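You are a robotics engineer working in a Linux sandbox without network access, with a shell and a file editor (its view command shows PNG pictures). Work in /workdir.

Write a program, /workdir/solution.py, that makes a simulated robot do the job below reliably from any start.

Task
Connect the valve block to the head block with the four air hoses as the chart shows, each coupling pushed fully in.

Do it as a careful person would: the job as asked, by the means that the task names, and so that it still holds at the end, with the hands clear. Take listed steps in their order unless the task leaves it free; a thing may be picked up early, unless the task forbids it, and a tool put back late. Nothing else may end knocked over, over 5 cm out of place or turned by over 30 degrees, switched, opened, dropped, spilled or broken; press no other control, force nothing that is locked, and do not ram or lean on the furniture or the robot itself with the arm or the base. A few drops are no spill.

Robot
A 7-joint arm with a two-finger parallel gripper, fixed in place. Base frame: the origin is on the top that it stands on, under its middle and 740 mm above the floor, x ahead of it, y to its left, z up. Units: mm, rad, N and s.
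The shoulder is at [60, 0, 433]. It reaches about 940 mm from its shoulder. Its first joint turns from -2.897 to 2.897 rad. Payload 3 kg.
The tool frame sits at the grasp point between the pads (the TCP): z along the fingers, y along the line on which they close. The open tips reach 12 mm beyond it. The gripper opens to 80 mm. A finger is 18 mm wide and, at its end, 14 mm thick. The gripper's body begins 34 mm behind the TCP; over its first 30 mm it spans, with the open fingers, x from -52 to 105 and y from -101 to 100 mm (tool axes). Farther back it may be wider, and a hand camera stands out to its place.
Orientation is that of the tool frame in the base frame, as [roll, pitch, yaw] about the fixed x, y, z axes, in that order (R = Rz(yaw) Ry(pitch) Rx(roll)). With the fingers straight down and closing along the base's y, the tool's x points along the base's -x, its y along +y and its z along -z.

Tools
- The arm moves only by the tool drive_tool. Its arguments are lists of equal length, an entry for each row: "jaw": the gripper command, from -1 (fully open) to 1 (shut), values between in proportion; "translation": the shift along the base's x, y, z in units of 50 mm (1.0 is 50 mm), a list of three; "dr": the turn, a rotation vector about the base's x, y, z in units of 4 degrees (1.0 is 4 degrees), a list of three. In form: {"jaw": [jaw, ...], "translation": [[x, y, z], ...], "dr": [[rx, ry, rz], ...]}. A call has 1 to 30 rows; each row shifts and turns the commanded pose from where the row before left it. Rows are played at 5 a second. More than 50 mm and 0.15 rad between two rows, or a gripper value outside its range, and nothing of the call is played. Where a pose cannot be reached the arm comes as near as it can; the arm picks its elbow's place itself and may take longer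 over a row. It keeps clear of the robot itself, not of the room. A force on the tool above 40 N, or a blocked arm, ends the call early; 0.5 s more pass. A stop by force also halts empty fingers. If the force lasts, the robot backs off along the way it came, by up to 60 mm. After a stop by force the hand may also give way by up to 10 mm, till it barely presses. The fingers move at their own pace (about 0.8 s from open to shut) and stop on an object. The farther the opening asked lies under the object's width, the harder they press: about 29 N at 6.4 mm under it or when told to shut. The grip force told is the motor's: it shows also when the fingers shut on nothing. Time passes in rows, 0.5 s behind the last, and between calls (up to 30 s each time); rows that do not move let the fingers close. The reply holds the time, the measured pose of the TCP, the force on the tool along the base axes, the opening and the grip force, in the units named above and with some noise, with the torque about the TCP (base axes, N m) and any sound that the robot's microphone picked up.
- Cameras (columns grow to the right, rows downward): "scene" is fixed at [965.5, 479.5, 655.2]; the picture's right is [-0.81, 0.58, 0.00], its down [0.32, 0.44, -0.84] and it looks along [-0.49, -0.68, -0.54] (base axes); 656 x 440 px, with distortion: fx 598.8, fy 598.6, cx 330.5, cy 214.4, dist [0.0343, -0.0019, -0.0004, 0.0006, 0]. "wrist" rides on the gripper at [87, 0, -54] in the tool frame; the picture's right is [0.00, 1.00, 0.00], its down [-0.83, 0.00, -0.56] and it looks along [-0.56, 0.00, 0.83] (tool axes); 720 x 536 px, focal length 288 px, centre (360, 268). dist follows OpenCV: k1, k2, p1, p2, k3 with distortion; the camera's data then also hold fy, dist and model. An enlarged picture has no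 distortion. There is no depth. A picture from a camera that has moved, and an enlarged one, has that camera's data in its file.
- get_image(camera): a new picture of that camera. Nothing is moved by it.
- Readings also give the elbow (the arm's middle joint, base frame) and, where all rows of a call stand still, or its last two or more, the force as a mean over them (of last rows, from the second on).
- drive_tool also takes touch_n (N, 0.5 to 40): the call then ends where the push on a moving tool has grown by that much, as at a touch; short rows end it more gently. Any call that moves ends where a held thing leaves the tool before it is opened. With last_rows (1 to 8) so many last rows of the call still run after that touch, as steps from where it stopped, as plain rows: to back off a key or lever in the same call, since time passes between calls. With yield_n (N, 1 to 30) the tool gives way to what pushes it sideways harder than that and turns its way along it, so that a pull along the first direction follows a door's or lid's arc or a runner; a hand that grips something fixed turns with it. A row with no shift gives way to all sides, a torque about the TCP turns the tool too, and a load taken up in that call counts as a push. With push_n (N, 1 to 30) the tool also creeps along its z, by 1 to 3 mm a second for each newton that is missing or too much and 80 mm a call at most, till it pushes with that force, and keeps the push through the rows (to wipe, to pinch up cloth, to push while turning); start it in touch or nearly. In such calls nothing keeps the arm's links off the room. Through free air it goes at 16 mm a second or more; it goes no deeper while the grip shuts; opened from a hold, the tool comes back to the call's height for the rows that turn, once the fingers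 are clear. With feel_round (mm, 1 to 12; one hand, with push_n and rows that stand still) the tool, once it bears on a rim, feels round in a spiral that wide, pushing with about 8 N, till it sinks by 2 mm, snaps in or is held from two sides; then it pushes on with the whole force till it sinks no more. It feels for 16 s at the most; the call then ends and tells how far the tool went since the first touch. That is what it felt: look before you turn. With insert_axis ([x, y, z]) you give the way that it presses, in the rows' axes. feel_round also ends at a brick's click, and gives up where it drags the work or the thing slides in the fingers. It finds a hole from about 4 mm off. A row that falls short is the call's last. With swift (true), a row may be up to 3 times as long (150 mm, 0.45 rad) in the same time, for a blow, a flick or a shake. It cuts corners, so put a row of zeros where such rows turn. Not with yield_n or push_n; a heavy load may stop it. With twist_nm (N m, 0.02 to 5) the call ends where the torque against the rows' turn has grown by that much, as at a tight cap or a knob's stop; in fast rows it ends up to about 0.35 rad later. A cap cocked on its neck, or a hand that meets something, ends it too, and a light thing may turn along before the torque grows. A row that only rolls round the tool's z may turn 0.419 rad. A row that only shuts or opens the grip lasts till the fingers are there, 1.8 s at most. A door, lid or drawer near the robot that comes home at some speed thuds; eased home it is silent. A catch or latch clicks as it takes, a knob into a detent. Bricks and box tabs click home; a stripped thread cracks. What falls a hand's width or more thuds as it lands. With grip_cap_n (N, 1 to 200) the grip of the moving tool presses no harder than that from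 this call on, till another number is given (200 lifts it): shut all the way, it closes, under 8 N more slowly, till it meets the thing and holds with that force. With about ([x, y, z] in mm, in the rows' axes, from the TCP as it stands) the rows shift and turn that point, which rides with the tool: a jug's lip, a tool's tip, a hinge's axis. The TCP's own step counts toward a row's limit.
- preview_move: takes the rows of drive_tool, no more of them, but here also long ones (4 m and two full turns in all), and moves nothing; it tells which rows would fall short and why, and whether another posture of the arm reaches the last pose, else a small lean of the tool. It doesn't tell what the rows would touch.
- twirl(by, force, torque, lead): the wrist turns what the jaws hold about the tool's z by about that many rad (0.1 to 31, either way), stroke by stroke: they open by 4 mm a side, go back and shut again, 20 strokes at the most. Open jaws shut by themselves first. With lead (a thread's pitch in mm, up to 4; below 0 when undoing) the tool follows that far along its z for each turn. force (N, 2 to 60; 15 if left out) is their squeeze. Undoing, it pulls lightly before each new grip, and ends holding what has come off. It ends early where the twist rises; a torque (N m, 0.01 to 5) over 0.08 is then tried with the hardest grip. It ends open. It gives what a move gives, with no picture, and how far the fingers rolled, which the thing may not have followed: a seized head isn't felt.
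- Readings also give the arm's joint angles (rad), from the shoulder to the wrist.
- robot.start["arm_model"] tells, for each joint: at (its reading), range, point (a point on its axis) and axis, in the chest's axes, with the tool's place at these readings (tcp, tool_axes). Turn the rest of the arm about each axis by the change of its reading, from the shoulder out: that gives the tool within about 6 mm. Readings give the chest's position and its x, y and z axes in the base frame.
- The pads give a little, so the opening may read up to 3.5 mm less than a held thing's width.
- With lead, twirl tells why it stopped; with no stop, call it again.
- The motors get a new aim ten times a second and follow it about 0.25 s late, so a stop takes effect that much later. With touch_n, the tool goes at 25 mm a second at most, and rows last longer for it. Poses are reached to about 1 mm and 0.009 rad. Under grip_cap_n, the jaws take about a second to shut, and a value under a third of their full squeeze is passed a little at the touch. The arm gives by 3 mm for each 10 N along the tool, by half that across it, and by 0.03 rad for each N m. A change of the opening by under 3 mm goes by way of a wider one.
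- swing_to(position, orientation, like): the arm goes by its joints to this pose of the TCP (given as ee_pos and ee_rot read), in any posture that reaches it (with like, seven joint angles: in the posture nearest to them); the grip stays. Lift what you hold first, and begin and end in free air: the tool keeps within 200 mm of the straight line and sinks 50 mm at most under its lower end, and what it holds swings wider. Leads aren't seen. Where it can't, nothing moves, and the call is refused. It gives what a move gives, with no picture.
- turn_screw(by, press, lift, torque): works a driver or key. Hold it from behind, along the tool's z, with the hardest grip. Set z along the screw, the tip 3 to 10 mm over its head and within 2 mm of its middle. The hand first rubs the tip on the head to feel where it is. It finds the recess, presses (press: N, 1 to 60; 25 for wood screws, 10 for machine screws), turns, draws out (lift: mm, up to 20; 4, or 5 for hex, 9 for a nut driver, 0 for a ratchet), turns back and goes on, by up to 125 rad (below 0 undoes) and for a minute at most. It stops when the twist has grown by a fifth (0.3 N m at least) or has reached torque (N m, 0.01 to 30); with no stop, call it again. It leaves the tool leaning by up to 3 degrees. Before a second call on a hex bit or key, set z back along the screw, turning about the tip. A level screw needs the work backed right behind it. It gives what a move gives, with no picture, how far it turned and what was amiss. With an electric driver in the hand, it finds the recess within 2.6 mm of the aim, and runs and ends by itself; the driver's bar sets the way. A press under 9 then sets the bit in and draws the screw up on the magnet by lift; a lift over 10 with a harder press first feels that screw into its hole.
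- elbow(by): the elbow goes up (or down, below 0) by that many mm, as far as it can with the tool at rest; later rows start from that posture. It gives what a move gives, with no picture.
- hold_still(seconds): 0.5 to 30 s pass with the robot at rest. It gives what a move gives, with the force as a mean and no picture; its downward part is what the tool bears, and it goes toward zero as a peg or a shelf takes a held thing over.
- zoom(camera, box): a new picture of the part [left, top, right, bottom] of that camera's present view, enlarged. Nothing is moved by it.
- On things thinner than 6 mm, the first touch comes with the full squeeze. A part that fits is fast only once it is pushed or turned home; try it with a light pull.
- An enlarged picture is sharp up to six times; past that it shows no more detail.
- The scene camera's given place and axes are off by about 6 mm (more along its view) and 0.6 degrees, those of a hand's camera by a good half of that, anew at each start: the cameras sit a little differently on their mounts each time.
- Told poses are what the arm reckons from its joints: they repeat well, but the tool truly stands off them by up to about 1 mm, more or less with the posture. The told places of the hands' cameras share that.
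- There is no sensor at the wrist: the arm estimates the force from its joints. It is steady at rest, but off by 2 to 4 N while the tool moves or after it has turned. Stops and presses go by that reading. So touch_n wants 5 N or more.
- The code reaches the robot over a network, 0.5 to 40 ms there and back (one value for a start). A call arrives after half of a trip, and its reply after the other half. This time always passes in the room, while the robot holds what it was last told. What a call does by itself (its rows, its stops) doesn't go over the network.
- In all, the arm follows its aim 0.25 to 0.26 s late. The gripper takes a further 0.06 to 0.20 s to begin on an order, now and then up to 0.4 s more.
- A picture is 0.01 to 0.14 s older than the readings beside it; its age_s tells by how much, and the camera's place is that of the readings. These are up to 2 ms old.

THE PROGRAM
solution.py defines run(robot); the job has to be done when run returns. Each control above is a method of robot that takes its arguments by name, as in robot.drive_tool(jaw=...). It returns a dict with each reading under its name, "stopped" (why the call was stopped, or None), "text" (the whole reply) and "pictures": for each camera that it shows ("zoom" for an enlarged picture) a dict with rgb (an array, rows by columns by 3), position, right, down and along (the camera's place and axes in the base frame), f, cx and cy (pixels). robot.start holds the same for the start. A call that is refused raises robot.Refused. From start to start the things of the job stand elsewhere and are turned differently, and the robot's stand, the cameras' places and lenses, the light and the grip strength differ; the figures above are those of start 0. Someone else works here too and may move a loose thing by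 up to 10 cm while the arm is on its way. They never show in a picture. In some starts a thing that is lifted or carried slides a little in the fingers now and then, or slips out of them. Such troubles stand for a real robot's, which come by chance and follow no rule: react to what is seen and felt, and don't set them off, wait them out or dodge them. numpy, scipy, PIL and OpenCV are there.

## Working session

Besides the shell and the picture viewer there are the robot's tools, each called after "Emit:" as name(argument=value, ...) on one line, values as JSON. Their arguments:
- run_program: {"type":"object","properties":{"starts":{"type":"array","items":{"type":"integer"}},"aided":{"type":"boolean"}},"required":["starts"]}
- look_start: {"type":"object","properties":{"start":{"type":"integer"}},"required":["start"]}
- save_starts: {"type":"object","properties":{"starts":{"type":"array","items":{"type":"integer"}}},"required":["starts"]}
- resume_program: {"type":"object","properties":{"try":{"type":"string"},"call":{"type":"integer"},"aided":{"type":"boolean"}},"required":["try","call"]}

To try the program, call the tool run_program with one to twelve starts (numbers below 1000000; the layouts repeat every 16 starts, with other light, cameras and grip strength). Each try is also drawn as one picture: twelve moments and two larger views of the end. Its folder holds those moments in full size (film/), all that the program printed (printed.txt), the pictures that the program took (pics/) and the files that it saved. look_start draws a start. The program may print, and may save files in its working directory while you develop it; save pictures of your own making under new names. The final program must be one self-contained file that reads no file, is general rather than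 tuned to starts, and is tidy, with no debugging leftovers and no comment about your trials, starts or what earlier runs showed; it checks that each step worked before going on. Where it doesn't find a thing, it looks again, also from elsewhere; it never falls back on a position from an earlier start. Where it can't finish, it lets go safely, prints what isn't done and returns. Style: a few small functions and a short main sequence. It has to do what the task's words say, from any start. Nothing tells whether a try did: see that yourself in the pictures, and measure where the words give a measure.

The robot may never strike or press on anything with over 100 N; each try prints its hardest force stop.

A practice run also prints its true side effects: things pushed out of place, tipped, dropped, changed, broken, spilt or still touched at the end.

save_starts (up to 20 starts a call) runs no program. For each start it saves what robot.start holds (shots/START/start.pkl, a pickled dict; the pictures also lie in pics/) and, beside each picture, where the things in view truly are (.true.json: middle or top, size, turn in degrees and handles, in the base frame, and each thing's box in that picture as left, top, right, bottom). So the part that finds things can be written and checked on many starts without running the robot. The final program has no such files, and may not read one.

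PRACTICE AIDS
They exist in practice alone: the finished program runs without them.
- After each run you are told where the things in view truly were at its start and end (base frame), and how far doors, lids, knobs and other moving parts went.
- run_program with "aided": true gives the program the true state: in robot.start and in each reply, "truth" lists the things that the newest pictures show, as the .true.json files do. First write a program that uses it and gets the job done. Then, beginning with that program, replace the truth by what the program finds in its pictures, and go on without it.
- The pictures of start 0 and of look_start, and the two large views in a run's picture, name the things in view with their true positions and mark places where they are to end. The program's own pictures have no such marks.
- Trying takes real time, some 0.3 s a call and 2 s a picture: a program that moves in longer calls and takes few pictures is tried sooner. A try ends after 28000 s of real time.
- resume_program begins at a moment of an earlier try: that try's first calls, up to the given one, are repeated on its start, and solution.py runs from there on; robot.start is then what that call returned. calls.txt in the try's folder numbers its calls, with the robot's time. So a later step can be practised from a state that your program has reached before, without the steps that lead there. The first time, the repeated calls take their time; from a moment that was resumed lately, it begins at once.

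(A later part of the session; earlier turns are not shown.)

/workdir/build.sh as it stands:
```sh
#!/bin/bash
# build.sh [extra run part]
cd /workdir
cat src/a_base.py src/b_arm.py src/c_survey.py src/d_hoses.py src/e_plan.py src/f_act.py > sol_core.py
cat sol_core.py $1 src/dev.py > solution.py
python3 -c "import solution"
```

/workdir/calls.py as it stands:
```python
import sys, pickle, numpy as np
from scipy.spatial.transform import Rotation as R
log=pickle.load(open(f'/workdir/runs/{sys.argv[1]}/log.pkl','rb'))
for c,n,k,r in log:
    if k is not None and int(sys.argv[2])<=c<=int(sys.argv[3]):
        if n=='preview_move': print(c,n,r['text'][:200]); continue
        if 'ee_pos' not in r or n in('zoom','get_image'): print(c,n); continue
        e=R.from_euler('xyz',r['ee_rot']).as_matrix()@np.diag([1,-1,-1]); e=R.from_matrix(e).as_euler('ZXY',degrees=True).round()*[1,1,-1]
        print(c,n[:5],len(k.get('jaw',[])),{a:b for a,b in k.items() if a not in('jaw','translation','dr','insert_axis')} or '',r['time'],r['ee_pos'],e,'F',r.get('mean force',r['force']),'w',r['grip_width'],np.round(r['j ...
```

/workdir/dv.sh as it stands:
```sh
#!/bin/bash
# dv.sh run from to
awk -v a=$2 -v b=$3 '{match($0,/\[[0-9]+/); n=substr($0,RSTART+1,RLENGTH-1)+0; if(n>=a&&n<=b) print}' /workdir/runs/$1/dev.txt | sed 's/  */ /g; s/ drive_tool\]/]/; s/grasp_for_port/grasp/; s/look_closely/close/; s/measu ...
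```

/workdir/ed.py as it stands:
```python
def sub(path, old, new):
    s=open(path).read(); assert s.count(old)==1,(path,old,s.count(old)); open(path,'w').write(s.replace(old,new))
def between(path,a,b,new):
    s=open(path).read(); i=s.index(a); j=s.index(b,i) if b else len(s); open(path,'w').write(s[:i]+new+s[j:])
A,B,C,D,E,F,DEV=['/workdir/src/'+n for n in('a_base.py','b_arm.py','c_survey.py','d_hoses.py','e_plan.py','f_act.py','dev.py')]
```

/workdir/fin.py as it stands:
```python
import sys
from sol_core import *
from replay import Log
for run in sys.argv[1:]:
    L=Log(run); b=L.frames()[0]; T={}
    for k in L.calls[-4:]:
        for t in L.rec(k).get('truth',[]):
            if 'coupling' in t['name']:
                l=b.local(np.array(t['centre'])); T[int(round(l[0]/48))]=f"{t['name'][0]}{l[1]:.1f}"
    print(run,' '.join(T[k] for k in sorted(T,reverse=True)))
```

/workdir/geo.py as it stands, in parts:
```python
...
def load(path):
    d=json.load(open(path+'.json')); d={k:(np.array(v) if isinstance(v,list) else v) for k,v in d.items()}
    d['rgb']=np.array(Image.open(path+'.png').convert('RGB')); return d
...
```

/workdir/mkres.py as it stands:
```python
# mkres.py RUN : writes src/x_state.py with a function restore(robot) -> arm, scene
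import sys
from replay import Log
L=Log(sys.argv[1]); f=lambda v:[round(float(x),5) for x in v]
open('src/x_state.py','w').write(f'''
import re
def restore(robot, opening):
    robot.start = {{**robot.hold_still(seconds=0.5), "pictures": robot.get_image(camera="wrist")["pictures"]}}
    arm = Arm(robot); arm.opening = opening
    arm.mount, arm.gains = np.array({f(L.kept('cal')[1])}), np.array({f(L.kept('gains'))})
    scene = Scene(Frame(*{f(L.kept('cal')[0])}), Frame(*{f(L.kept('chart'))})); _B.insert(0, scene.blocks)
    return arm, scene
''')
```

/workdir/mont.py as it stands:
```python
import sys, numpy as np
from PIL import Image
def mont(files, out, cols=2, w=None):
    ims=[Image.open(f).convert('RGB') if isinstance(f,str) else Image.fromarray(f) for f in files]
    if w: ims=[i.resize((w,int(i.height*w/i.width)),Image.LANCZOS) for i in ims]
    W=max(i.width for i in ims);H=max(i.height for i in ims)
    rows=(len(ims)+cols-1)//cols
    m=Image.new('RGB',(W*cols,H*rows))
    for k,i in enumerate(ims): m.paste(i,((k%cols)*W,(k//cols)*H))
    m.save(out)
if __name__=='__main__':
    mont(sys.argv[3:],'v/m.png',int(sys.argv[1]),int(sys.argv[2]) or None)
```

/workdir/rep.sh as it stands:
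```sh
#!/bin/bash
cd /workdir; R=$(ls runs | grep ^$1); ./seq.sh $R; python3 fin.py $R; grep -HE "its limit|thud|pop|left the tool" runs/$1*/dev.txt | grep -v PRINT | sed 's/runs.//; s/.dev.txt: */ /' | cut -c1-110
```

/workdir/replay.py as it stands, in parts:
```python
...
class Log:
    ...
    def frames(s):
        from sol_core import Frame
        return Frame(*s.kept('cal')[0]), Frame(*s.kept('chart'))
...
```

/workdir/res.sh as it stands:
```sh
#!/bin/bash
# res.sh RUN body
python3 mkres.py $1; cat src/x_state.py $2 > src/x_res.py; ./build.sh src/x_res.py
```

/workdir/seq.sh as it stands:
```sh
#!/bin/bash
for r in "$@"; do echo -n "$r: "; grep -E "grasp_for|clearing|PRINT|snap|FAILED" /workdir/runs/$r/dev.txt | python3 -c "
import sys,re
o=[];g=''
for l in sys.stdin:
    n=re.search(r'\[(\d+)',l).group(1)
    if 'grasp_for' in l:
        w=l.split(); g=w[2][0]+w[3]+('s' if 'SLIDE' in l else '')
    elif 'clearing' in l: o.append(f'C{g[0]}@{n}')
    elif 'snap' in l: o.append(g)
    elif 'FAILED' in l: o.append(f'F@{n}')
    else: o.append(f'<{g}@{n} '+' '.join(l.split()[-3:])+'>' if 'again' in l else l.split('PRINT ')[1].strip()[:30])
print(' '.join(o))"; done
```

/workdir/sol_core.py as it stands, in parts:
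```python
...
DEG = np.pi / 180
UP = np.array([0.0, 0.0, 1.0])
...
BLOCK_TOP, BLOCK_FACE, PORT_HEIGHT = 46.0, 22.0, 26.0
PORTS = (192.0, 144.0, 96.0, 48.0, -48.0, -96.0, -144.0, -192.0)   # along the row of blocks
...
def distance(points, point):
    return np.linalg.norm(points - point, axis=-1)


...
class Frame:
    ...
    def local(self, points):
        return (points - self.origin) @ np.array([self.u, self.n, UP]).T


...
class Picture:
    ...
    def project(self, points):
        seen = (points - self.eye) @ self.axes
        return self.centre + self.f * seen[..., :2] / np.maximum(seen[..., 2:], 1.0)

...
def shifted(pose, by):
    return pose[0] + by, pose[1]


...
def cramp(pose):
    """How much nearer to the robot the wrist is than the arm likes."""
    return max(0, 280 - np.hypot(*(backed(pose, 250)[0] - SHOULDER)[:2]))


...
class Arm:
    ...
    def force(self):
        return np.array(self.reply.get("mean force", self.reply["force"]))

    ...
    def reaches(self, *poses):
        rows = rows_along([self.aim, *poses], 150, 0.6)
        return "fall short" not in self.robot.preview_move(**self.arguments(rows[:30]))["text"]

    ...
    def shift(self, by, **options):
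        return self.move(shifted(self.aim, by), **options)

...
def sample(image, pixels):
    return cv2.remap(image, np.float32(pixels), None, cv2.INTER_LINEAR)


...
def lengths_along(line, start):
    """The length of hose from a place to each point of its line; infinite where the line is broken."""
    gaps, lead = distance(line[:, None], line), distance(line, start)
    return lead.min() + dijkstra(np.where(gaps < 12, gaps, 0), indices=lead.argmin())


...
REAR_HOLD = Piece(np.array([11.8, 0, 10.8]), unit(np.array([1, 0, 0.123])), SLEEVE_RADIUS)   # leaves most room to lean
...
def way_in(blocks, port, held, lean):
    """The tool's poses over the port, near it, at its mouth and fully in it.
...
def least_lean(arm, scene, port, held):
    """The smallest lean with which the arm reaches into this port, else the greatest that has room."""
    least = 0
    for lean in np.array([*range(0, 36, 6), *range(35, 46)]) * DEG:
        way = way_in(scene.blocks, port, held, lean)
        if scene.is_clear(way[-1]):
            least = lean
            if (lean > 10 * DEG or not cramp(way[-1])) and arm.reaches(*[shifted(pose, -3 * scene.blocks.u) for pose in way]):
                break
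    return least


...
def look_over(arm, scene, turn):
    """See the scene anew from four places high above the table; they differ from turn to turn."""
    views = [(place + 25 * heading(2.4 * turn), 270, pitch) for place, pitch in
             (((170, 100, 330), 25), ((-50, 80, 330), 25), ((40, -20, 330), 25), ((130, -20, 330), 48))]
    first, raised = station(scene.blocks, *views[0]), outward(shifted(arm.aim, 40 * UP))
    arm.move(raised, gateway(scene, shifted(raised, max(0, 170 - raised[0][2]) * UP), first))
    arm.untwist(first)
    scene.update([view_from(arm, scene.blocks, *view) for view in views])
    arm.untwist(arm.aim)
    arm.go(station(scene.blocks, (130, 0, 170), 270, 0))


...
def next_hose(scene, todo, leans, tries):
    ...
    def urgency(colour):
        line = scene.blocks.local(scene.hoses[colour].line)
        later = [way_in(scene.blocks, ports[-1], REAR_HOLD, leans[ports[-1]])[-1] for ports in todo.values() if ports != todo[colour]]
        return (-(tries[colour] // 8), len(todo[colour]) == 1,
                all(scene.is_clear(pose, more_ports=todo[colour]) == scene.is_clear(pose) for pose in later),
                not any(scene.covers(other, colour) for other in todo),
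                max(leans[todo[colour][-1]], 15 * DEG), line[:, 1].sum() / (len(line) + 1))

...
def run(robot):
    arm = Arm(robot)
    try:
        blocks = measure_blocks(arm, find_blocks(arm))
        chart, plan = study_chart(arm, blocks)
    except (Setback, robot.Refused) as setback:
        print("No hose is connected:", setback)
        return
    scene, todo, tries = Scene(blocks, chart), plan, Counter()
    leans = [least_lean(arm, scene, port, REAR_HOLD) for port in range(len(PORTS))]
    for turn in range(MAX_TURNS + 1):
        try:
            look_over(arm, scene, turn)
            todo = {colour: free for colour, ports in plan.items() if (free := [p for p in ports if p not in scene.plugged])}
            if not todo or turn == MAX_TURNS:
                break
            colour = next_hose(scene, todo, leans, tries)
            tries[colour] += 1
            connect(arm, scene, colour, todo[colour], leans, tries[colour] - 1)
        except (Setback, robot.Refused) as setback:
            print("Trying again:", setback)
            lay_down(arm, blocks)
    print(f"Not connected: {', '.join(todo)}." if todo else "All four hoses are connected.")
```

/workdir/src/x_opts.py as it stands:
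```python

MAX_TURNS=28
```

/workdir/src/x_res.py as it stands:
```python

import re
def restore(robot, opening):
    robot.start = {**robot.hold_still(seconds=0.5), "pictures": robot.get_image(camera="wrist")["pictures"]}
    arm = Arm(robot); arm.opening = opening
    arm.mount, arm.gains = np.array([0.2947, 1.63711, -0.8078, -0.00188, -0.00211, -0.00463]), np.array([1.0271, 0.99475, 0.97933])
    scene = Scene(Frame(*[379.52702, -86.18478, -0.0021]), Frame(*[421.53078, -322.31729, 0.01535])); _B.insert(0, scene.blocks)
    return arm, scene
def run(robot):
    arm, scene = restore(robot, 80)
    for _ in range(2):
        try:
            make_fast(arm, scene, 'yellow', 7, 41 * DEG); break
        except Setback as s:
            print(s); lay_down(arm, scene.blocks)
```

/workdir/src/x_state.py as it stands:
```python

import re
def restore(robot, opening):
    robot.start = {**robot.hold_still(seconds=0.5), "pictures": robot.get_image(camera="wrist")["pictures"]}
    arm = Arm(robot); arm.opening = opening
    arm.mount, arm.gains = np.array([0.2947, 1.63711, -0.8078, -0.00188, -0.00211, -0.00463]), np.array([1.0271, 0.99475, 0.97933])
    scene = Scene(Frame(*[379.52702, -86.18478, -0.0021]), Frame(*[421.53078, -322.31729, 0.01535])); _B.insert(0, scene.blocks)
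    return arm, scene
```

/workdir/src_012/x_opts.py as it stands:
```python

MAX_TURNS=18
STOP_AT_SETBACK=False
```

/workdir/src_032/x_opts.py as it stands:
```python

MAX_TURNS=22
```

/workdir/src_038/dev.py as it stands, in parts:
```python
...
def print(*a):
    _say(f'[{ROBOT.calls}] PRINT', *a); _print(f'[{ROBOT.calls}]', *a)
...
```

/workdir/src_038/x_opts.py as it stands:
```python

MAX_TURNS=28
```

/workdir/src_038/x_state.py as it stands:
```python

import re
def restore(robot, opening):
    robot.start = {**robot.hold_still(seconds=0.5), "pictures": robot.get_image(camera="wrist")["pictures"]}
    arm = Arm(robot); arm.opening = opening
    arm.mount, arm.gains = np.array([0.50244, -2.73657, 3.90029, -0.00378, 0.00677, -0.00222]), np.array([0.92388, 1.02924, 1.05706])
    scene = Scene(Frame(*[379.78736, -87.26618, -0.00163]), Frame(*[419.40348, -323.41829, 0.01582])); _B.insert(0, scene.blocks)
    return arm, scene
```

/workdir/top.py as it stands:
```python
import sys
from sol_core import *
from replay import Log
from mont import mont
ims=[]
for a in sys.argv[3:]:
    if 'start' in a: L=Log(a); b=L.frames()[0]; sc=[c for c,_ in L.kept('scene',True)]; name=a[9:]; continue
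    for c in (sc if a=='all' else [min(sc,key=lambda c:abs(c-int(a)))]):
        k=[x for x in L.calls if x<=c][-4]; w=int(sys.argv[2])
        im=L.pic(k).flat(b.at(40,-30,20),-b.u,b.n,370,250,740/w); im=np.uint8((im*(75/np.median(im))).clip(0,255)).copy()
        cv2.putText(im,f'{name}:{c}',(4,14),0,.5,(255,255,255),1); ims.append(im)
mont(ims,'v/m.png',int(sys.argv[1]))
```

View /workdir/runs/053_start111/film.png

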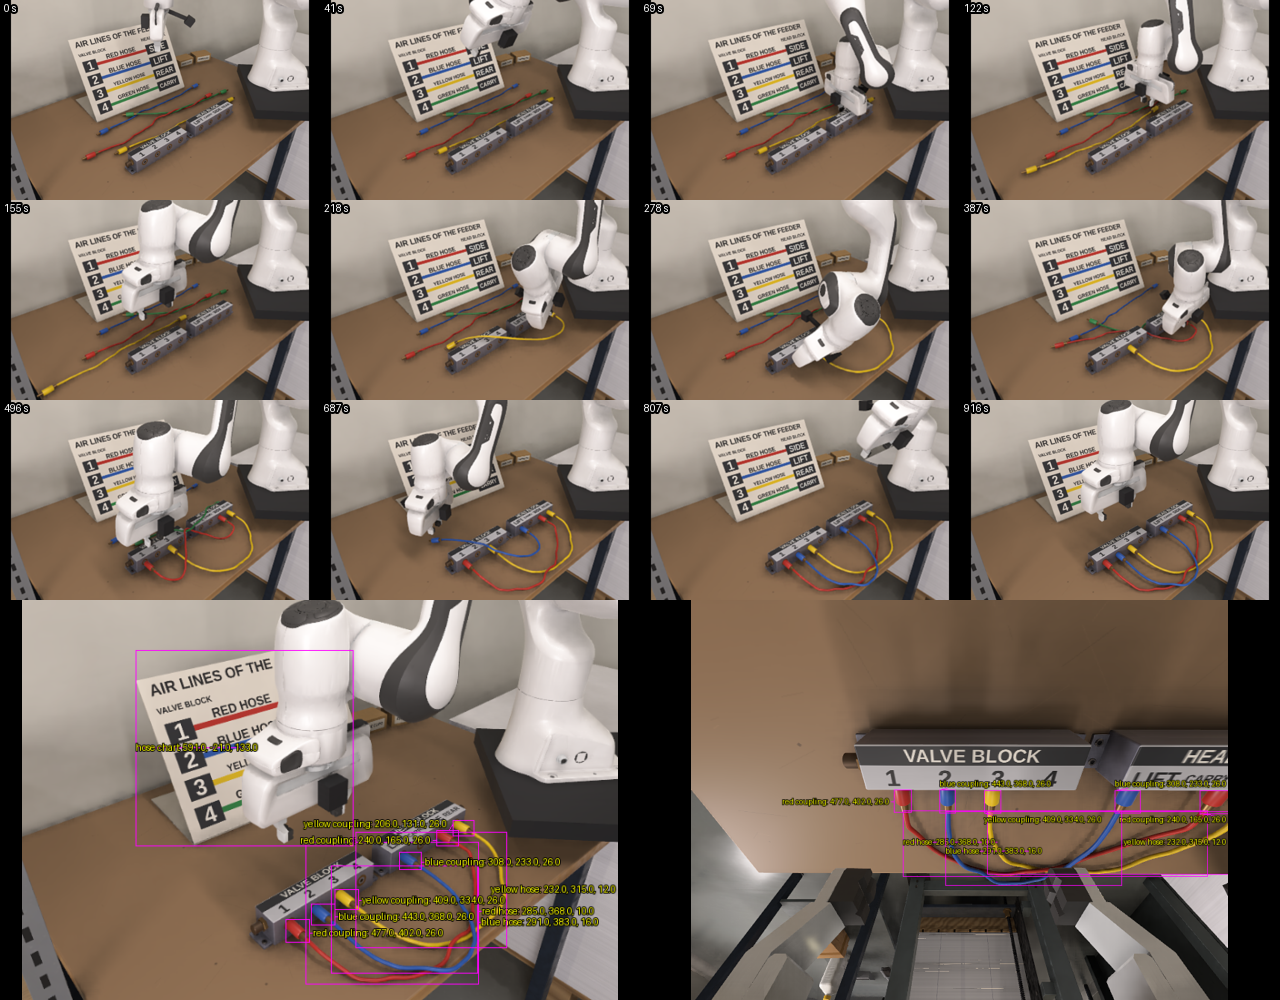

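```bash
cd /workdir && P=runs/053_start111/pics; python3 mont.py 2 560 $P/540_wrist.png $P/544_wrist.png $P/578_wrist.png $P/583_wrist.png; python3 - <<'EOF'
import pickle
from sol_core import *
from replay import Log
L=Log('053_start111'); b=L.frames()[0]
log=pickle.load(open('/workdir/runs/053_start111/log.pkl','rb'))
for c,n,k,r in log:
    if n=='get_image' and 345<c<380: print(c,[(t['name'][:9],b.local(np.array(t['centre'])).round().tolist()) for t in r['truth'] if 'green' in t['name']])
print([x for x in L.calls if 345<x<380])
EOF
sed -n 1,40p replay.py
```

```text
346 [('green hos', [-34.0, -13.0, 45.0]), ('green cou', [145.0, -70.0, 13.0]), ('green cou', [-226.0, -51.0, 12.0])]
349 [('green hos', [-34.0, -13.0, 45.0]), ('green cou', [145.0, -70.0, 13.0]), ('green cou', [-226.0, -51.0, 12.0])]
351 [('green hos', [-34.0, -13.0, 45.0]), ('green cou', [145.0, -70.0, 13.0]), ('green cou', [-226.0, -51.0, 12.0])]
353 [('green hos', [-34.0, -13.0, 45.0]), ('green cou', [145.0, -70.0, 13.0]), ('green cou', [-226.0, -51.0, 12.0])]
355 [('green hos', [-34.0, -13.0, 45.0]), ('green cou', [145.0, -70.0, 13.0]), ('green cou', [-226.0, -51.0, 12.0])]
370 [('green hos', [308.0, 196.0, -718.0]), ('green cou', [485.0, 159.0, -732.0]), ('green cou', [176.0, 315.0, -646.0])]
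372 [('green hos', [297.0, 181.0, -735.0]), ('green cou', [480.0, 170.0, -732.0]), ('green cou', [108.0, 225.0, -732.0])]
374 [('green hos', [297.0, 181.0, -735.0]), ('green cou', [480.0, 170.0, -732.0]), ('green cou', [108.0, 225.0, -732.0])]
376 [('green hos', [297.0, 181.0, -735.0]), ('green cou', [480.0, 170.0, -732.0]), ('green cou', [108.0, 225.0, -732.0])]
[346, 349, 351, 353, 355, 370, 372, 374, 376]
import pickle, glob, numpy as np
from PIL import Image
class Log:
    def __init__(s, run):
        s.dir = f'/workdir/runs/{run}'; s.log = pickle.load(open(s.dir + '/log.pkl', 'rb'))
        files = sorted(f for f in glob.glob(s.dir + '/pics/*.png') if '/000_' not in f)
        s.shots = [(c, r) for c, n, k, r in s.log if k is not None and 'shot' in r]
        files = files[len(files) - len(s.shots):]
        s.files = dict(zip([c for c, r in s.shots], files)); s.calls = [c for c, r in s.shots]
    def kept(s, key, all=False):
        v = [(c, r) for c, n, k, r in s.log if n == key]
        return v if all else v[-1][1]
    def rec(s, call): return dict(s.shots)[call]
    def shot(s, call): return dict(s.rec(call)['shot'], rgb=np.array(Image.open(s.files[call]).convert('RGB')))
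    def pic(s, call):
        from sol_core import Picture
        return Picture(s.shot(call), s.kept('cal')[1], s.kept('gains'))
    def frames(s):
        from sol_core import Frame
        return Frame(*s.kept('cal')[0]), Frame(*s.kept('chart'))
    def couplings(s, call, colour): return [t for t in s.rec(call).get('truth', []) if t['name'] == colour + ' coupling']
```

View /workdir/v/m.png

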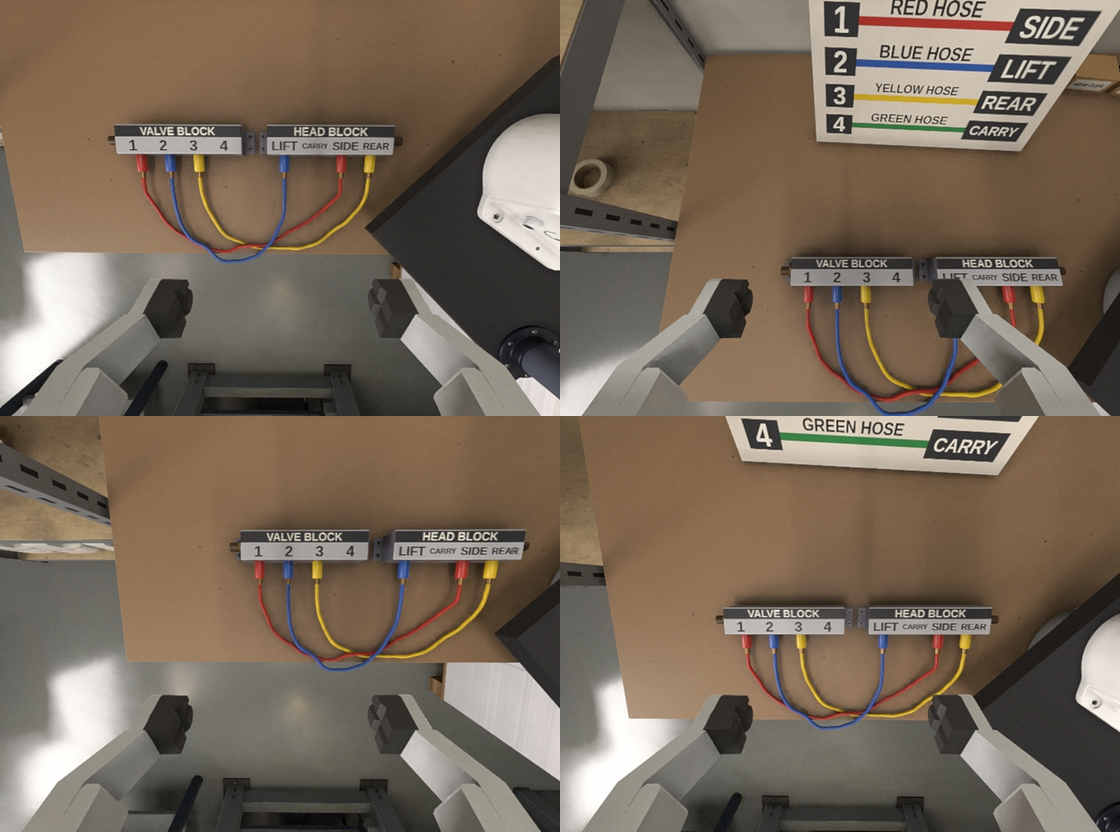

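```bash
cd /workdir && sed -n 360,371p runs/053_start111/calls.txt | cut -c1-80; cat > src/y_look.py <<'EOF'
def run(robot):
    r = robot.get_image(camera="scene"); print([(t['name'], t['centre']) for t in r.get('truth', []) if 'green' in t['name']])
    robot.get_image(camera="wrist")
EOF
./res.sh 053_start111 src/y_look.py
```

```text
360 549.4 s drive_tool
361 552.1 s drive_tool
362 554.0 s drive_tool
363 564.0 s drive_tool
364 568.4 s drive_tool
365 569.3 s drive_tool
366 571.6 s drive_tool
367 572.9 s drive_tool
368 574.2 s drive_tool
369 577.5 s drive_tool
370 577.5 s get_image
371 579.5 s drive_tool
```

Emit:
resume_program(try="053_start111", call=368, aided=true)

```text
start 111: the program ran to its end; ended at 574 s after 2 calls; force stops 0; side effects: green hose is still touched; picture: runs/054_start111/film.png
truly, at the start (base frame, mm): red hose middle [466.0, 175.0, 6.0]; red coupling middle [657.0, 363.0, 8.0], turned 130.0 degrees; red coupling middle [274.0, -10.0, 12.0], turned 137.0 degrees; blue hose middle [486.0, 75.0, 4.0]; blue coupling middle [646.0, 245.0, 8.0], turned 137.0 degrees; blue coupling middle [324.0, -94.0, 8.0], turned 137.0 degrees; yellow hose middle [376.0, 171.0, 4.0]; yellow coupling middle [566.0, 333.0, 8.0], turned 131.0 degrees; yellow coupling middle [188.0, 9.0, 8.0], turned 131.0 degrees; green hose middle [380.0, 71.0, 8.0]; green coupling middle [574.0, 142.0, 9.0], turned 88.0 degrees; green coupling middle [207.0, -52.0, 9.0], turned 120.0 degrees; hose chart middle [591.0, -21.0, 133.0], turned -138.0 degrees
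truly, at the end (base frame, mm): red hose middle [341.0, 306.0, 49.0]; red coupling middle [477.0, 402.0, 26.0], turned 45.0 degrees; red coupling middle [240.0, 165.0, 26.0], turned -136.0 degrees; blue hose middle [463.0, 94.0, 4.0]; blue coupling middle [597.0, 286.0, 8.0], turned 141.0 degrees; blue coupling middle [325.0, -94.0, 8.0], turned 139.0 degrees; yellow hose middle [231.0, 315.0, 13.0]; yellow coupling middle [409.0, 334.0, 26.0], turned 46.0 degrees; yellow coupling middle [206.0, 131.0, 26.0], turned -136.0 degrees; green hose middle [426.0, 241.0, 111.0]; green coupling middle [503.0, 290.0, 15.0], turned 34.0 degrees; green coupling middle [440.0, 133.0, 54.0], turned -33.0 degrees; hose chart middle [591.0, -21.0, 133.0], turned -138.0 degrees
[1] [('green hose', [426.0, 241.0, 111.0]), ('green coupling', [503.0, 290.0, 15.0]), ('green coupling', [442.0, 133.0, 54.0])]
```

```bash
cd /workdir && P=runs/054_start111/pics; python3 mont.py 2 600 $(ls $P/*.png | tail -2)
```

```text
(no output)
```

View /workdir/v/m.png

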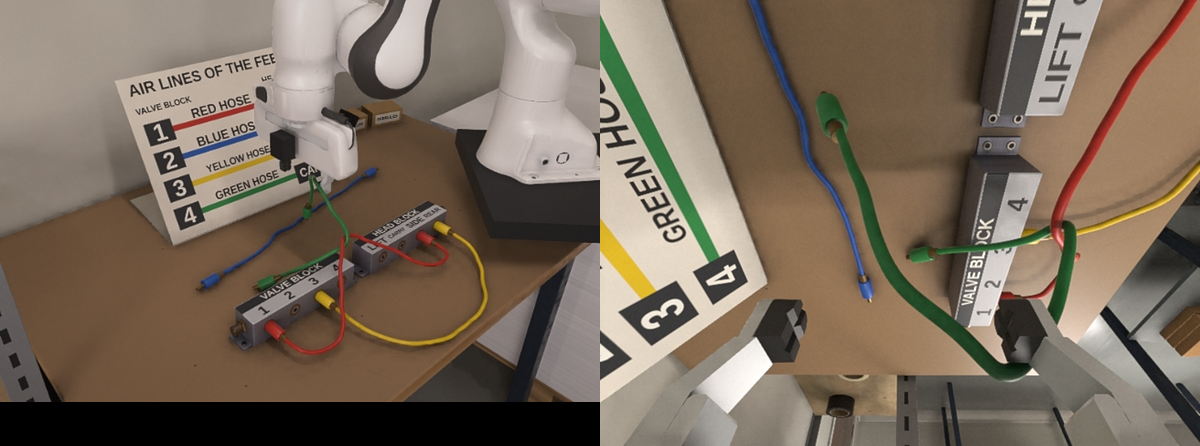

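```bash
cd /workdir && python3 top.py 3 480 053_start111 46 150 212 230 300 356; ./dv.sh 053_start111 205 235 200
```

```text
[212] over: r 293,-124,8 h357 p-0, -245,-116,10 h180 p4 | y | g -322,-97,9 h171 p4, 77,-219,11 h321 p0 | b 200,-196,9 h3 p0, -268,-210,9 h180 p4 chart [-23. -250.]
[212] grasp: red 6 none
[213] clearing_move: [19. -137. 13.] lift 120 to [68. -151. 13.]
 [218] stopped in row 1: the held thing left the tool
[218] PRINT Trying again: the fingers did not get hold
[231] over: r 292,-125,10 h3 p0, -244,-115,11 h183 p0 | y | g 79,-221,9 h327 p-0, -323,-99,9 h171 p4 | b 199,-195,12 h3 p4, -269,-210,9 h180 p4 chart [-23. -250.]
[232] grasp: red 6 [3.8 9.8] 7.0 open 27
```

View /workdir/v/m.png

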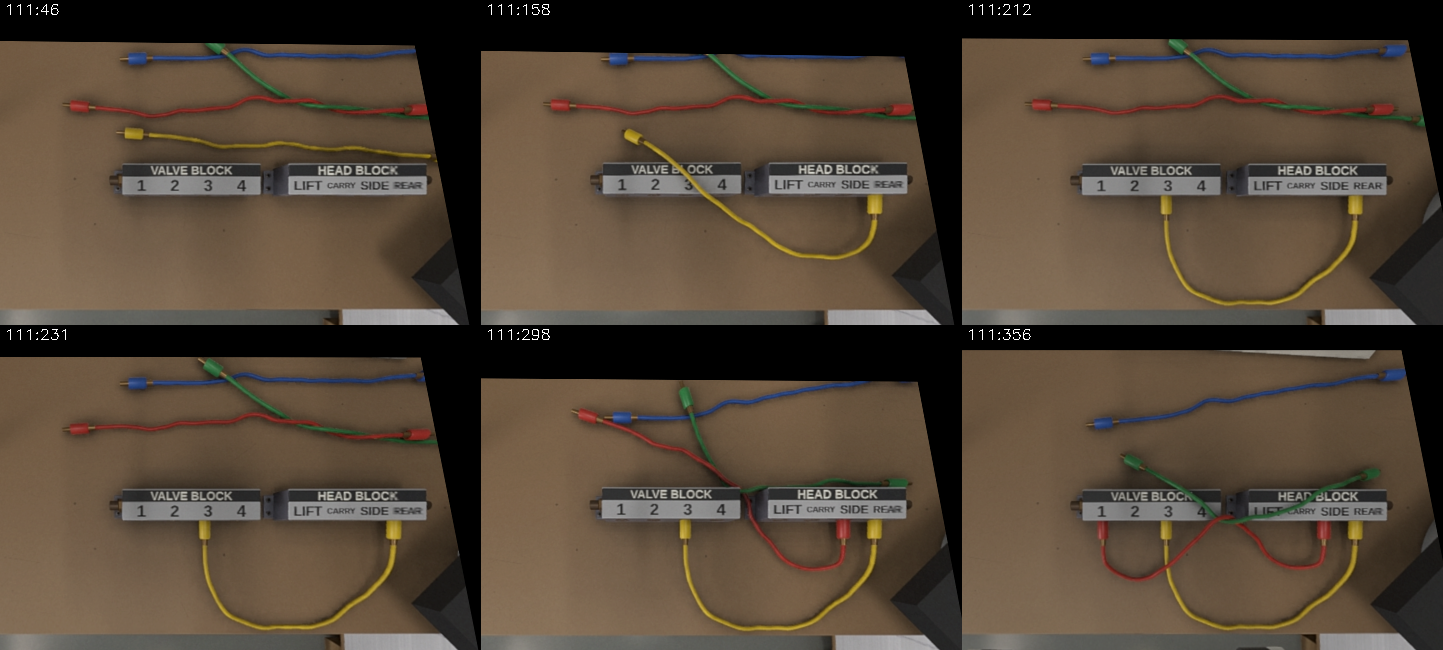

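```bash
cd /workdir && cat > src/y_look.py <<'EOF'
def run(robot):
    arm, scene = restore(robot, 80)
    def show():
        r = robot.get_image(camera="wrist"); print([scene.blocks.local(np.array(t['centre'])).round().tolist() for t in r.get('truth', []) if 'green' in t['name']], arm.force())
    for _ in range(3):
        arm.shift(50 * UP, rest=2); show()
    look_over(arm, scene, 7); show()
EOF
./res.sh 053_start111 src/y_look.py
```

```text
(no output)
```

Emit:
resume_program(try="053_start111", call=368, aided=true)

```text
start 111: the program ran to its end; ended at 593 s after 19 calls; force stops 0; side effects: none; picture: runs/055_start111/film.png
truly, at the start (base frame, mm): red hose middle [466.0, 175.0, 6.0]; red coupling middle [657.0, 363.0, 8.0], turned 130.0 degrees; red coupling middle [274.0, -10.0, 12.0], turned 137.0 degrees; blue hose middle [486.0, 75.0, 4.0]; blue coupling middle [646.0, 245.0, 8.0], turned 137.0 degrees; blue coupling middle [324.0, -94.0, 8.0], turned 137.0 degrees; yellow hose middle [376.0, 171.0, 4.0]; yellow coupling middle [566.0, 333.0, 8.0], turned 131.0 degrees; yellow coupling middle [188.0, 9.0, 8.0], turned 131.0 degrees; green hose middle [380.0, 71.0, 8.0]; green coupling middle [574.0, 142.0, 9.0], turned 88.0 degrees; green coupling middle [207.0, -52.0, 9.0], turned 120.0 degrees; hose chart middle [591.0, -21.0, 133.0], turned -138.0 degrees
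truly, at the end (base frame, mm): red hose middle [337.0, 304.0, 28.0]; red coupling middle [477.0, 402.0, 26.0], turned 45.0 degrees; red coupling middle [240.0, 165.0, 26.0], turned -136.0 degrees; blue hose middle [463.0, 94.0, 4.0]; blue coupling middle [597.0, 286.0, 8.0], turned 142.0 degrees; blue coupling middle [325.0, -95.0, 8.0], turned 140.0 degrees; yellow hose middle [231.0, 315.0, 13.0]; yellow coupling middle [409.0, 334.0, 26.0], turned 46.0 degrees; yellow coupling middle [206.0, 131.0, 26.0], turned -136.0 degrees; green hose middle [349.0, 165.0, 50.0]; green coupling middle [442.0, 259.0, 47.0], turned -82.0 degrees; green coupling middle [416.0, 4.0, 11.0], turned 6.0 degrees; hose chart middle [591.0, -21.0, 133.0], turned -138.0 degrees
[4] [[37.0, -43.0, 153.0], [101.0, -38.0, 22.0], [-14.0, -130.0, 101.0]] [-0.57  0.74 -3.29]
[6] [[-56.0, -44.0, 51.0], [66.0, -42.0, 47.0], [-78.0, -208.0, 11.0]] [-0.55  1.12 -0.06]
[8] [[-67.0, -43.0, 50.0], [65.0, -43.0, 47.0], [-133.0, -205.0, 11.0]] [-1.04  0.1   0.78]
[19] [[-67.0, -43.0, 50.0], [65.0, -43.0, 47.0], [-133.0, -205.0, 11.0]] [ 0.9  0.4 -0.1]
```

```bash
cd /workdir && python3 - <<'EOF'
from ed import *
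sub(F,'max(0, 170 - raised[0][2])','max(0, 290 - raised[0][2])')
sub(F,'"""See the scene anew from four places high above the table; they differ from turn to turn."""','"""Rise clear of the hoses and see the scene anew from four places, which differ from turn to turn."""')
EOF
cat > src/y_main.py <<'EOF'
MAX_TURNS = 14
_core_run = run
def run(robot):
    global Arm, Scene, find_blocks, measure_blocks, study_chart
    arm, scene = restore(robot, 80)
    plan = dict(red=[0, 6], blue=[1, 4], yellow=[2, 7], green=[3, 5])
    scene.plugged = {p: c for c, ps in plan.items() for p in ps if p in PLUGGED}
    Arm, Scene = lambda r: arm, lambda *a: scene
    find_blocks = lambda a: None; measure_blocks = lambda *a: scene.blocks; study_chart = lambda *a: (scene.chart, plan)
    _core_run(robot)
EOF
(echo "PLUGGED=(0,6,2,7)"; cat src/y_main.py) > src/y_tmp.py; ./res.sh 053_start111 src/y_tmp.py
```

```text
(no output)
```

Emit:
resume_program(try="053_start111", call=368, aided=true)

```text
start 111: the program ran to its end; ended at 833 s after 182 calls; force stops 0; side effects: none; picture: runs/056_start111/film.png
truly, at the start (base frame, mm): red hose middle [466.0, 175.0, 6.0]; red coupling middle [657.0, 363.0, 8.0], turned 130.0 degrees; red coupling middle [274.0, -10.0, 12.0], turned 137.0 degrees; blue hose middle [486.0, 75.0, 4.0]; blue coupling middle [646.0, 245.0, 8.0], turned 137.0 degrees; blue coupling middle [324.0, -94.0, 8.0], turned 137.0 degrees; yellow hose middle [376.0, 171.0, 4.0]; yellow coupling middle [566.0, 333.0, 8.0], turned 131.0 degrees; yellow coupling middle [188.0, 9.0, 8.0], turned 131.0 degrees; green hose middle [380.0, 71.0, 8.0]; green coupling middle [574.0, 142.0, 9.0], turned 88.0 degrees; green coupling middle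 [207.0, -52.0, 9.0], turned 120.0 degrees; hose chart middle [591.0, -21.0, 133.0], turned -138.0 degrees
truly, at the end (base frame, mm): red hose middle [288.0, 366.0, 11.0]; red coupling middle [477.0, 403.0, 26.0], turned 44.0 degrees; red coupling middle [239.0, 165.0, 26.0], turned -134.0 degrees; blue hose middle [293.0, 384.0, 17.0]; blue coupling middle [443.0, 368.0, 26.0], turned 45.0 degrees; blue coupling middle [308.0, 233.0, 26.0], turned -135.0 degrees; yellow hose middle [232.0, 315.0, 12.0]; yellow coupling middle [409.0, 334.0, 26.0], turned 46.0 degrees; yellow coupling middle [206.0, 131.0, 26.0], turned -136.0 degrees; green hose middle [281.0, 335.0, 22.0]; green coupling middle [375.0, 300.0, 26.0], turned 45.0 degrees; green coupling middle [274.0, 199.0, 26.0], turned -137.0 degrees; hose chart middle [591.0, -21.0, 133.0], turned -138.0 degrees
[182] All four hoses are connected.
```

```bash
cd /workdir && ./rep.sh 056; ./dv.sh 053_start111 392 420; python3 calls.py 053_start111 393 404 j
```

```text
056_start111: g3 g5 b4 b1 All four hoses are connected.
[392] hold: [5.5 5.5] -1.3 truth [7.1 -0.1 5.6] tilt 91
 [401] REACH: row 4 (row 4: joint 6, 7 at its end (1 is at the shoulder); short by 17.0 mm and 0.087 rad)
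[401] PRINT Trying again: a pose is out of reach
 [405] REACH: row 1 (row 1: joint 6, 7 at its end (1 is at the shoulder); short by 11.0 mm and 0.017 rad)
[415] over: r | y | g | b 199,-129,12 h297 p-20, -47,41,24 h267 p4 chart [-23. -250.]
[417] gap_at: b4 6.5 FAILED
393 drive 3  612.0 [291.0, 249.5, 31.8] [-45.   0.  -1.] F [-1.4, 0.1, 1.9] w 15.1 [ 0.43  0.8   0.55  2.51  1.33 -0.38 -2.83]
394 drive 2  613.0 [290.8, 249.5, 31.8] [-45.   0.  -1.] F [-1.45, -0.07, 1.74] w 15.1 [ 0.43  0.8   0.55  2.51  1.33 -0.38 -2.83]
395 drive 18 {'touch_n': 9} 617.1 [298.1, 242.1, 31.8] [-45.  -0.  -1.] F [-4.33, -0.67, 0.8] w 15.1 [ 0.42  0.79  0.53  2.52  1.32 -0.36 -2.85]
396 drive 1  618.4 [298.0, 242.1, 31.8] [-45.   0.  -1.] F [-0.44, -1.01, 0.24] w 27.0 [ 0.42  0.79  0.53  2.52  1.31 -0.36 -2.84]
397 drive 1  619.1 [297.8, 243.5, 31.5] [-45.   0.  -1.] F [-0.1, -0.9, 0.3] w 27.0 [ 0.43  0.79  0.53  2.51  1.32 -0.36 -2.84]
398 drive 1  619.8 [297.9, 243.6, 31.5] [-45.   0.  -1.] F [-0.26, -0.65, 0.21] w 27.0 [ 0.43  0.79  0.53  2.51  1.32 -0.36 -2.84]
399 drive 2 {'touch_n': 15} 622.7 [297.6, 243.6, 90.4] [-45.  -0.  -1.] F [0.2, 0.9, -1.0] w 27.0 [ 0.29  0.68  0.69  2.46  1.87 -0.41 -3.39]
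400 drive 1  624.0 [297.7, 243.5, 90.3] [-45.  -0.  -1.] F [-0.02, 1.23, -1.24] w 79.9 [ 0.29  0.68  0.69  2.46  1.87 -0.41 -3.39]
401 drive 6  625.3 [311.8, 295.2, 118.1] [-45.   0.  19.] F [2.1, 0.3, 1.5] w 79.9 [ 1.02  0.68  0.14  2.15  2.36 -0.58 -3.65]
402 drive 1  626.6 [311.5, 295.3, 118.1] [-45.   0.  19.] F [1.8, 0.79, 0.27] w 27.3 [ 1.03  0.68  0.14  2.15  2.36 -0.58 -3.64]
403 drive 1 {'touch_n': 15} 627.4 [311.4, 295.3, 118.0] [-45.   0.  19.] F [0.01, 0.04, 0.05] w 27.3 [ 1.03  0.68  0.14  2.15  2.36 -0.58 -3.64]
404 drive 1  628.7 [311.5, 295.2, 118.0] [-45.   0.  19.] F [0.14, 0.0, 0.16] w 79.9 [ 1.03  0.68  0.14  2.15  2.36 -0.58 -3.64]Traceback (most recent call last):
  File "/workdir/fin.py", line 5, in <module>
    L=Log(run); b=L.frames()[0]; T={}
                  ~~~~~~~~^^
  File "/workdir/replay.py", line 20, in frames
    return Frame(*s.kept('cal')[0]), Frame(*s.kept('chart'))
                  ~~~~~~^^^^^^^
  File "/workdir/replay.py", line 12, in kept
    return v if all else v[-1][1]
                         ~^^^^
IndexError: list index out of range
```

```bash
cd /workdir && python3 - <<'EOF'
from ed import *
sub(F,'''        later = [way_in(scene.blocks, ports[-1], REAR_HOLD, leans[ports[-1]])[-1] for ports in todo.values() if ports != todo[colour]]
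''','''        later = [way_in(scene.blocks, ports[-1], REAR_HOLD, leans[ports[-1]])[-1]
                 for other, ports in todo.items() if other != colour]
''')
sub(F,'''            todo = {colour: free for colour, ports in plan.items() if (free := [p for p in ports if p not in scene.plugged])}
''','''            todo = {colour: free for colour, ports in plan.items()
                    if (free := [port for port in ports if port not in scene.plugged])}
''')
EOF
./build.sh src/x_opts.py; awk 'length>120 {print FILENAME":"FNR": "$0}' src/[a-f]_*.py
```

```text
src/d_hoses.py:24:         facing = [(endwise - along) * np.sin(slope * DEG) + (sidewise - radius) * np.cos(slope * DEG) for slope in slopes]
src/d_hoses.py:83:     seen = [sample(cv2.GaussianBlur(np.float32(mask), (0, 0), 1.2), p.project(points)) for p, mask in zip(pictures, masks)]
src/d_hoses.py:84:     scores = [0, 0.2, 0.4, 0.4] @ np.sort(np.array(seen) @ weights, axis=0) / weights.clip(0).sum() - 0.15 * abs(axes[:, 2])
src/e_plan.py:71:         solids = [((-220, -BLOCK_FACE, 0), (220, BLOCK_FACE, BLOCK_TOP - 1)), ((-240, -BLOCK_FACE, 0), (240, BLOCK_FACE, 36))]
src/e_plan.py:72:         solids += [((PORTS[port] - 7, 0, 0), (PORTS[port] + 7, 60, PORT_HEIGHT + 7)) for port in (*self.plugged, *more_ports)]
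src/e_plan.py:139:         cost = flip / 4 + 2 * abs(skew) + abs(pitch) + abs(back - 5) + above ** 2 / 4 - 2 * play + cramp((position, axes)) / 2
src/e_plan.py:196:             if (lean > 10 * DEG or not cramp(way[-1])) and arm.reaches(*[shifted(pose, -3 * scene.blocks.u) for pose in way]):
src/e_plan.py:254:             tether = min(lengths_along(hose.line, anchor.middle)[distance(hose.line, handle.middle).argmin()], 480 - length)
```

```bash
cd /workdir && python3 - <<'EOF'
from ed import *
sub(D,'''        facing = [(endwise - along) * np.sin(slope * DEG) + (sidewise - radius) * np.cos(slope * DEG) for slope in slopes]
''','''        facing = [(endwise - along) * np.sin(slope * DEG) + (sidewise - radius) * np.cos(slope * DEG)
                  for slope in slopes]
''')
sub(D,'''    seen = [sample(cv2.GaussianBlur(np.float32(mask), (0, 0), 1.2), p.project(points)) for p, mask in zip(pictures, masks)]
    scores = [0, 0.2, 0.4, 0.4] @ np.sort(np.array(seen) @ weights, axis=0) / weights.clip(0).sum() - 0.15 * abs(axes[:, 2])
''','''    likeness = [sample(cv2.GaussianBlur(np.float32(mask), (0, 0), 1.2), picture.project(points)) @ weights
                for picture, mask in zip(pictures, masks)]
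    scores = [0, 0.2, 0.4, 0.4] @ np.sort(likeness, axis=0) / weights.clip(0).sum() - 0.15 * abs(axes[:, 2])
''')
sub(E,'''        solids = [((-220, -BLOCK_FACE, 0), (220, BLOCK_FACE, BLOCK_TOP - 1)), ((-240, -BLOCK_FACE, 0), (240, BLOCK_FACE, 36))]
        solids += [((PORTS[port] - 7, 0, 0), (PORTS[port] + 7, 60, PORT_HEIGHT + 7)) for port in (*self.plugged, *more_ports)]
''','''        solids = [((-end, -BLOCK_FACE, 0), (end, BLOCK_FACE, top)) for end, top in ((220, BLOCK_TOP - 1), (240, 36))]
        solids += [((PORTS[port] - 7, 0, 0), (PORTS[port] + 7, 60, PORT_HEIGHT + 7))
                   for port in (*self.plugged, *more_ports)]
''')
sub(E,'''        cost = flip / 4 + 2 * abs(skew) + abs(pitch) + abs(back - 5) + above ** 2 / 4 - 2 * play + cramp((position, axes)) / 2
''','''        cost = (flip / 4 + 2 * abs(skew) + abs(pitch) + abs(back - 5) + above ** 2 / 4 - 2 * play
                + cramp((position, axes)) / 2)
''')
sub(E,'''            least = lean
            if (lean > 10 * DEG or not cramp(way[-1])) and arm.reaches(*[shifted(pose, -3 * scene.blocks.u) for pose in way]):
''','''            least, with_margin = lean, [shifted(pose, -3 * scene.blocks.u) for pose in way]
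            if (lean > 10 * DEG or not cramp(way[-1])) and arm.reaches(*with_margin):
''')
sub(E,'''            tether = min(lengths_along(hose.line, anchor.middle)[distance(hose.line, handle.middle).argmin()], 480 - length)
            taut = distance(handle.middle + shifts, anchor.middle + 70 * blocks.n) > tether - 115
''','''            tether = lengths_along(hose.line, anchor.middle)[distance(hose.line, handle.middle).argmin()]
            taut = distance(handle.middle + shifts, anchor.middle + 70 * blocks.n) > min(tether, 480 - length) - 115
''')
EOF
./build.sh src/x_opts.py; awk 'length>120' sol_core.py; wc -l sol_core.py; rm -rf src_057; cp -r src src_057
```

```text
1133 sol_core.py
```

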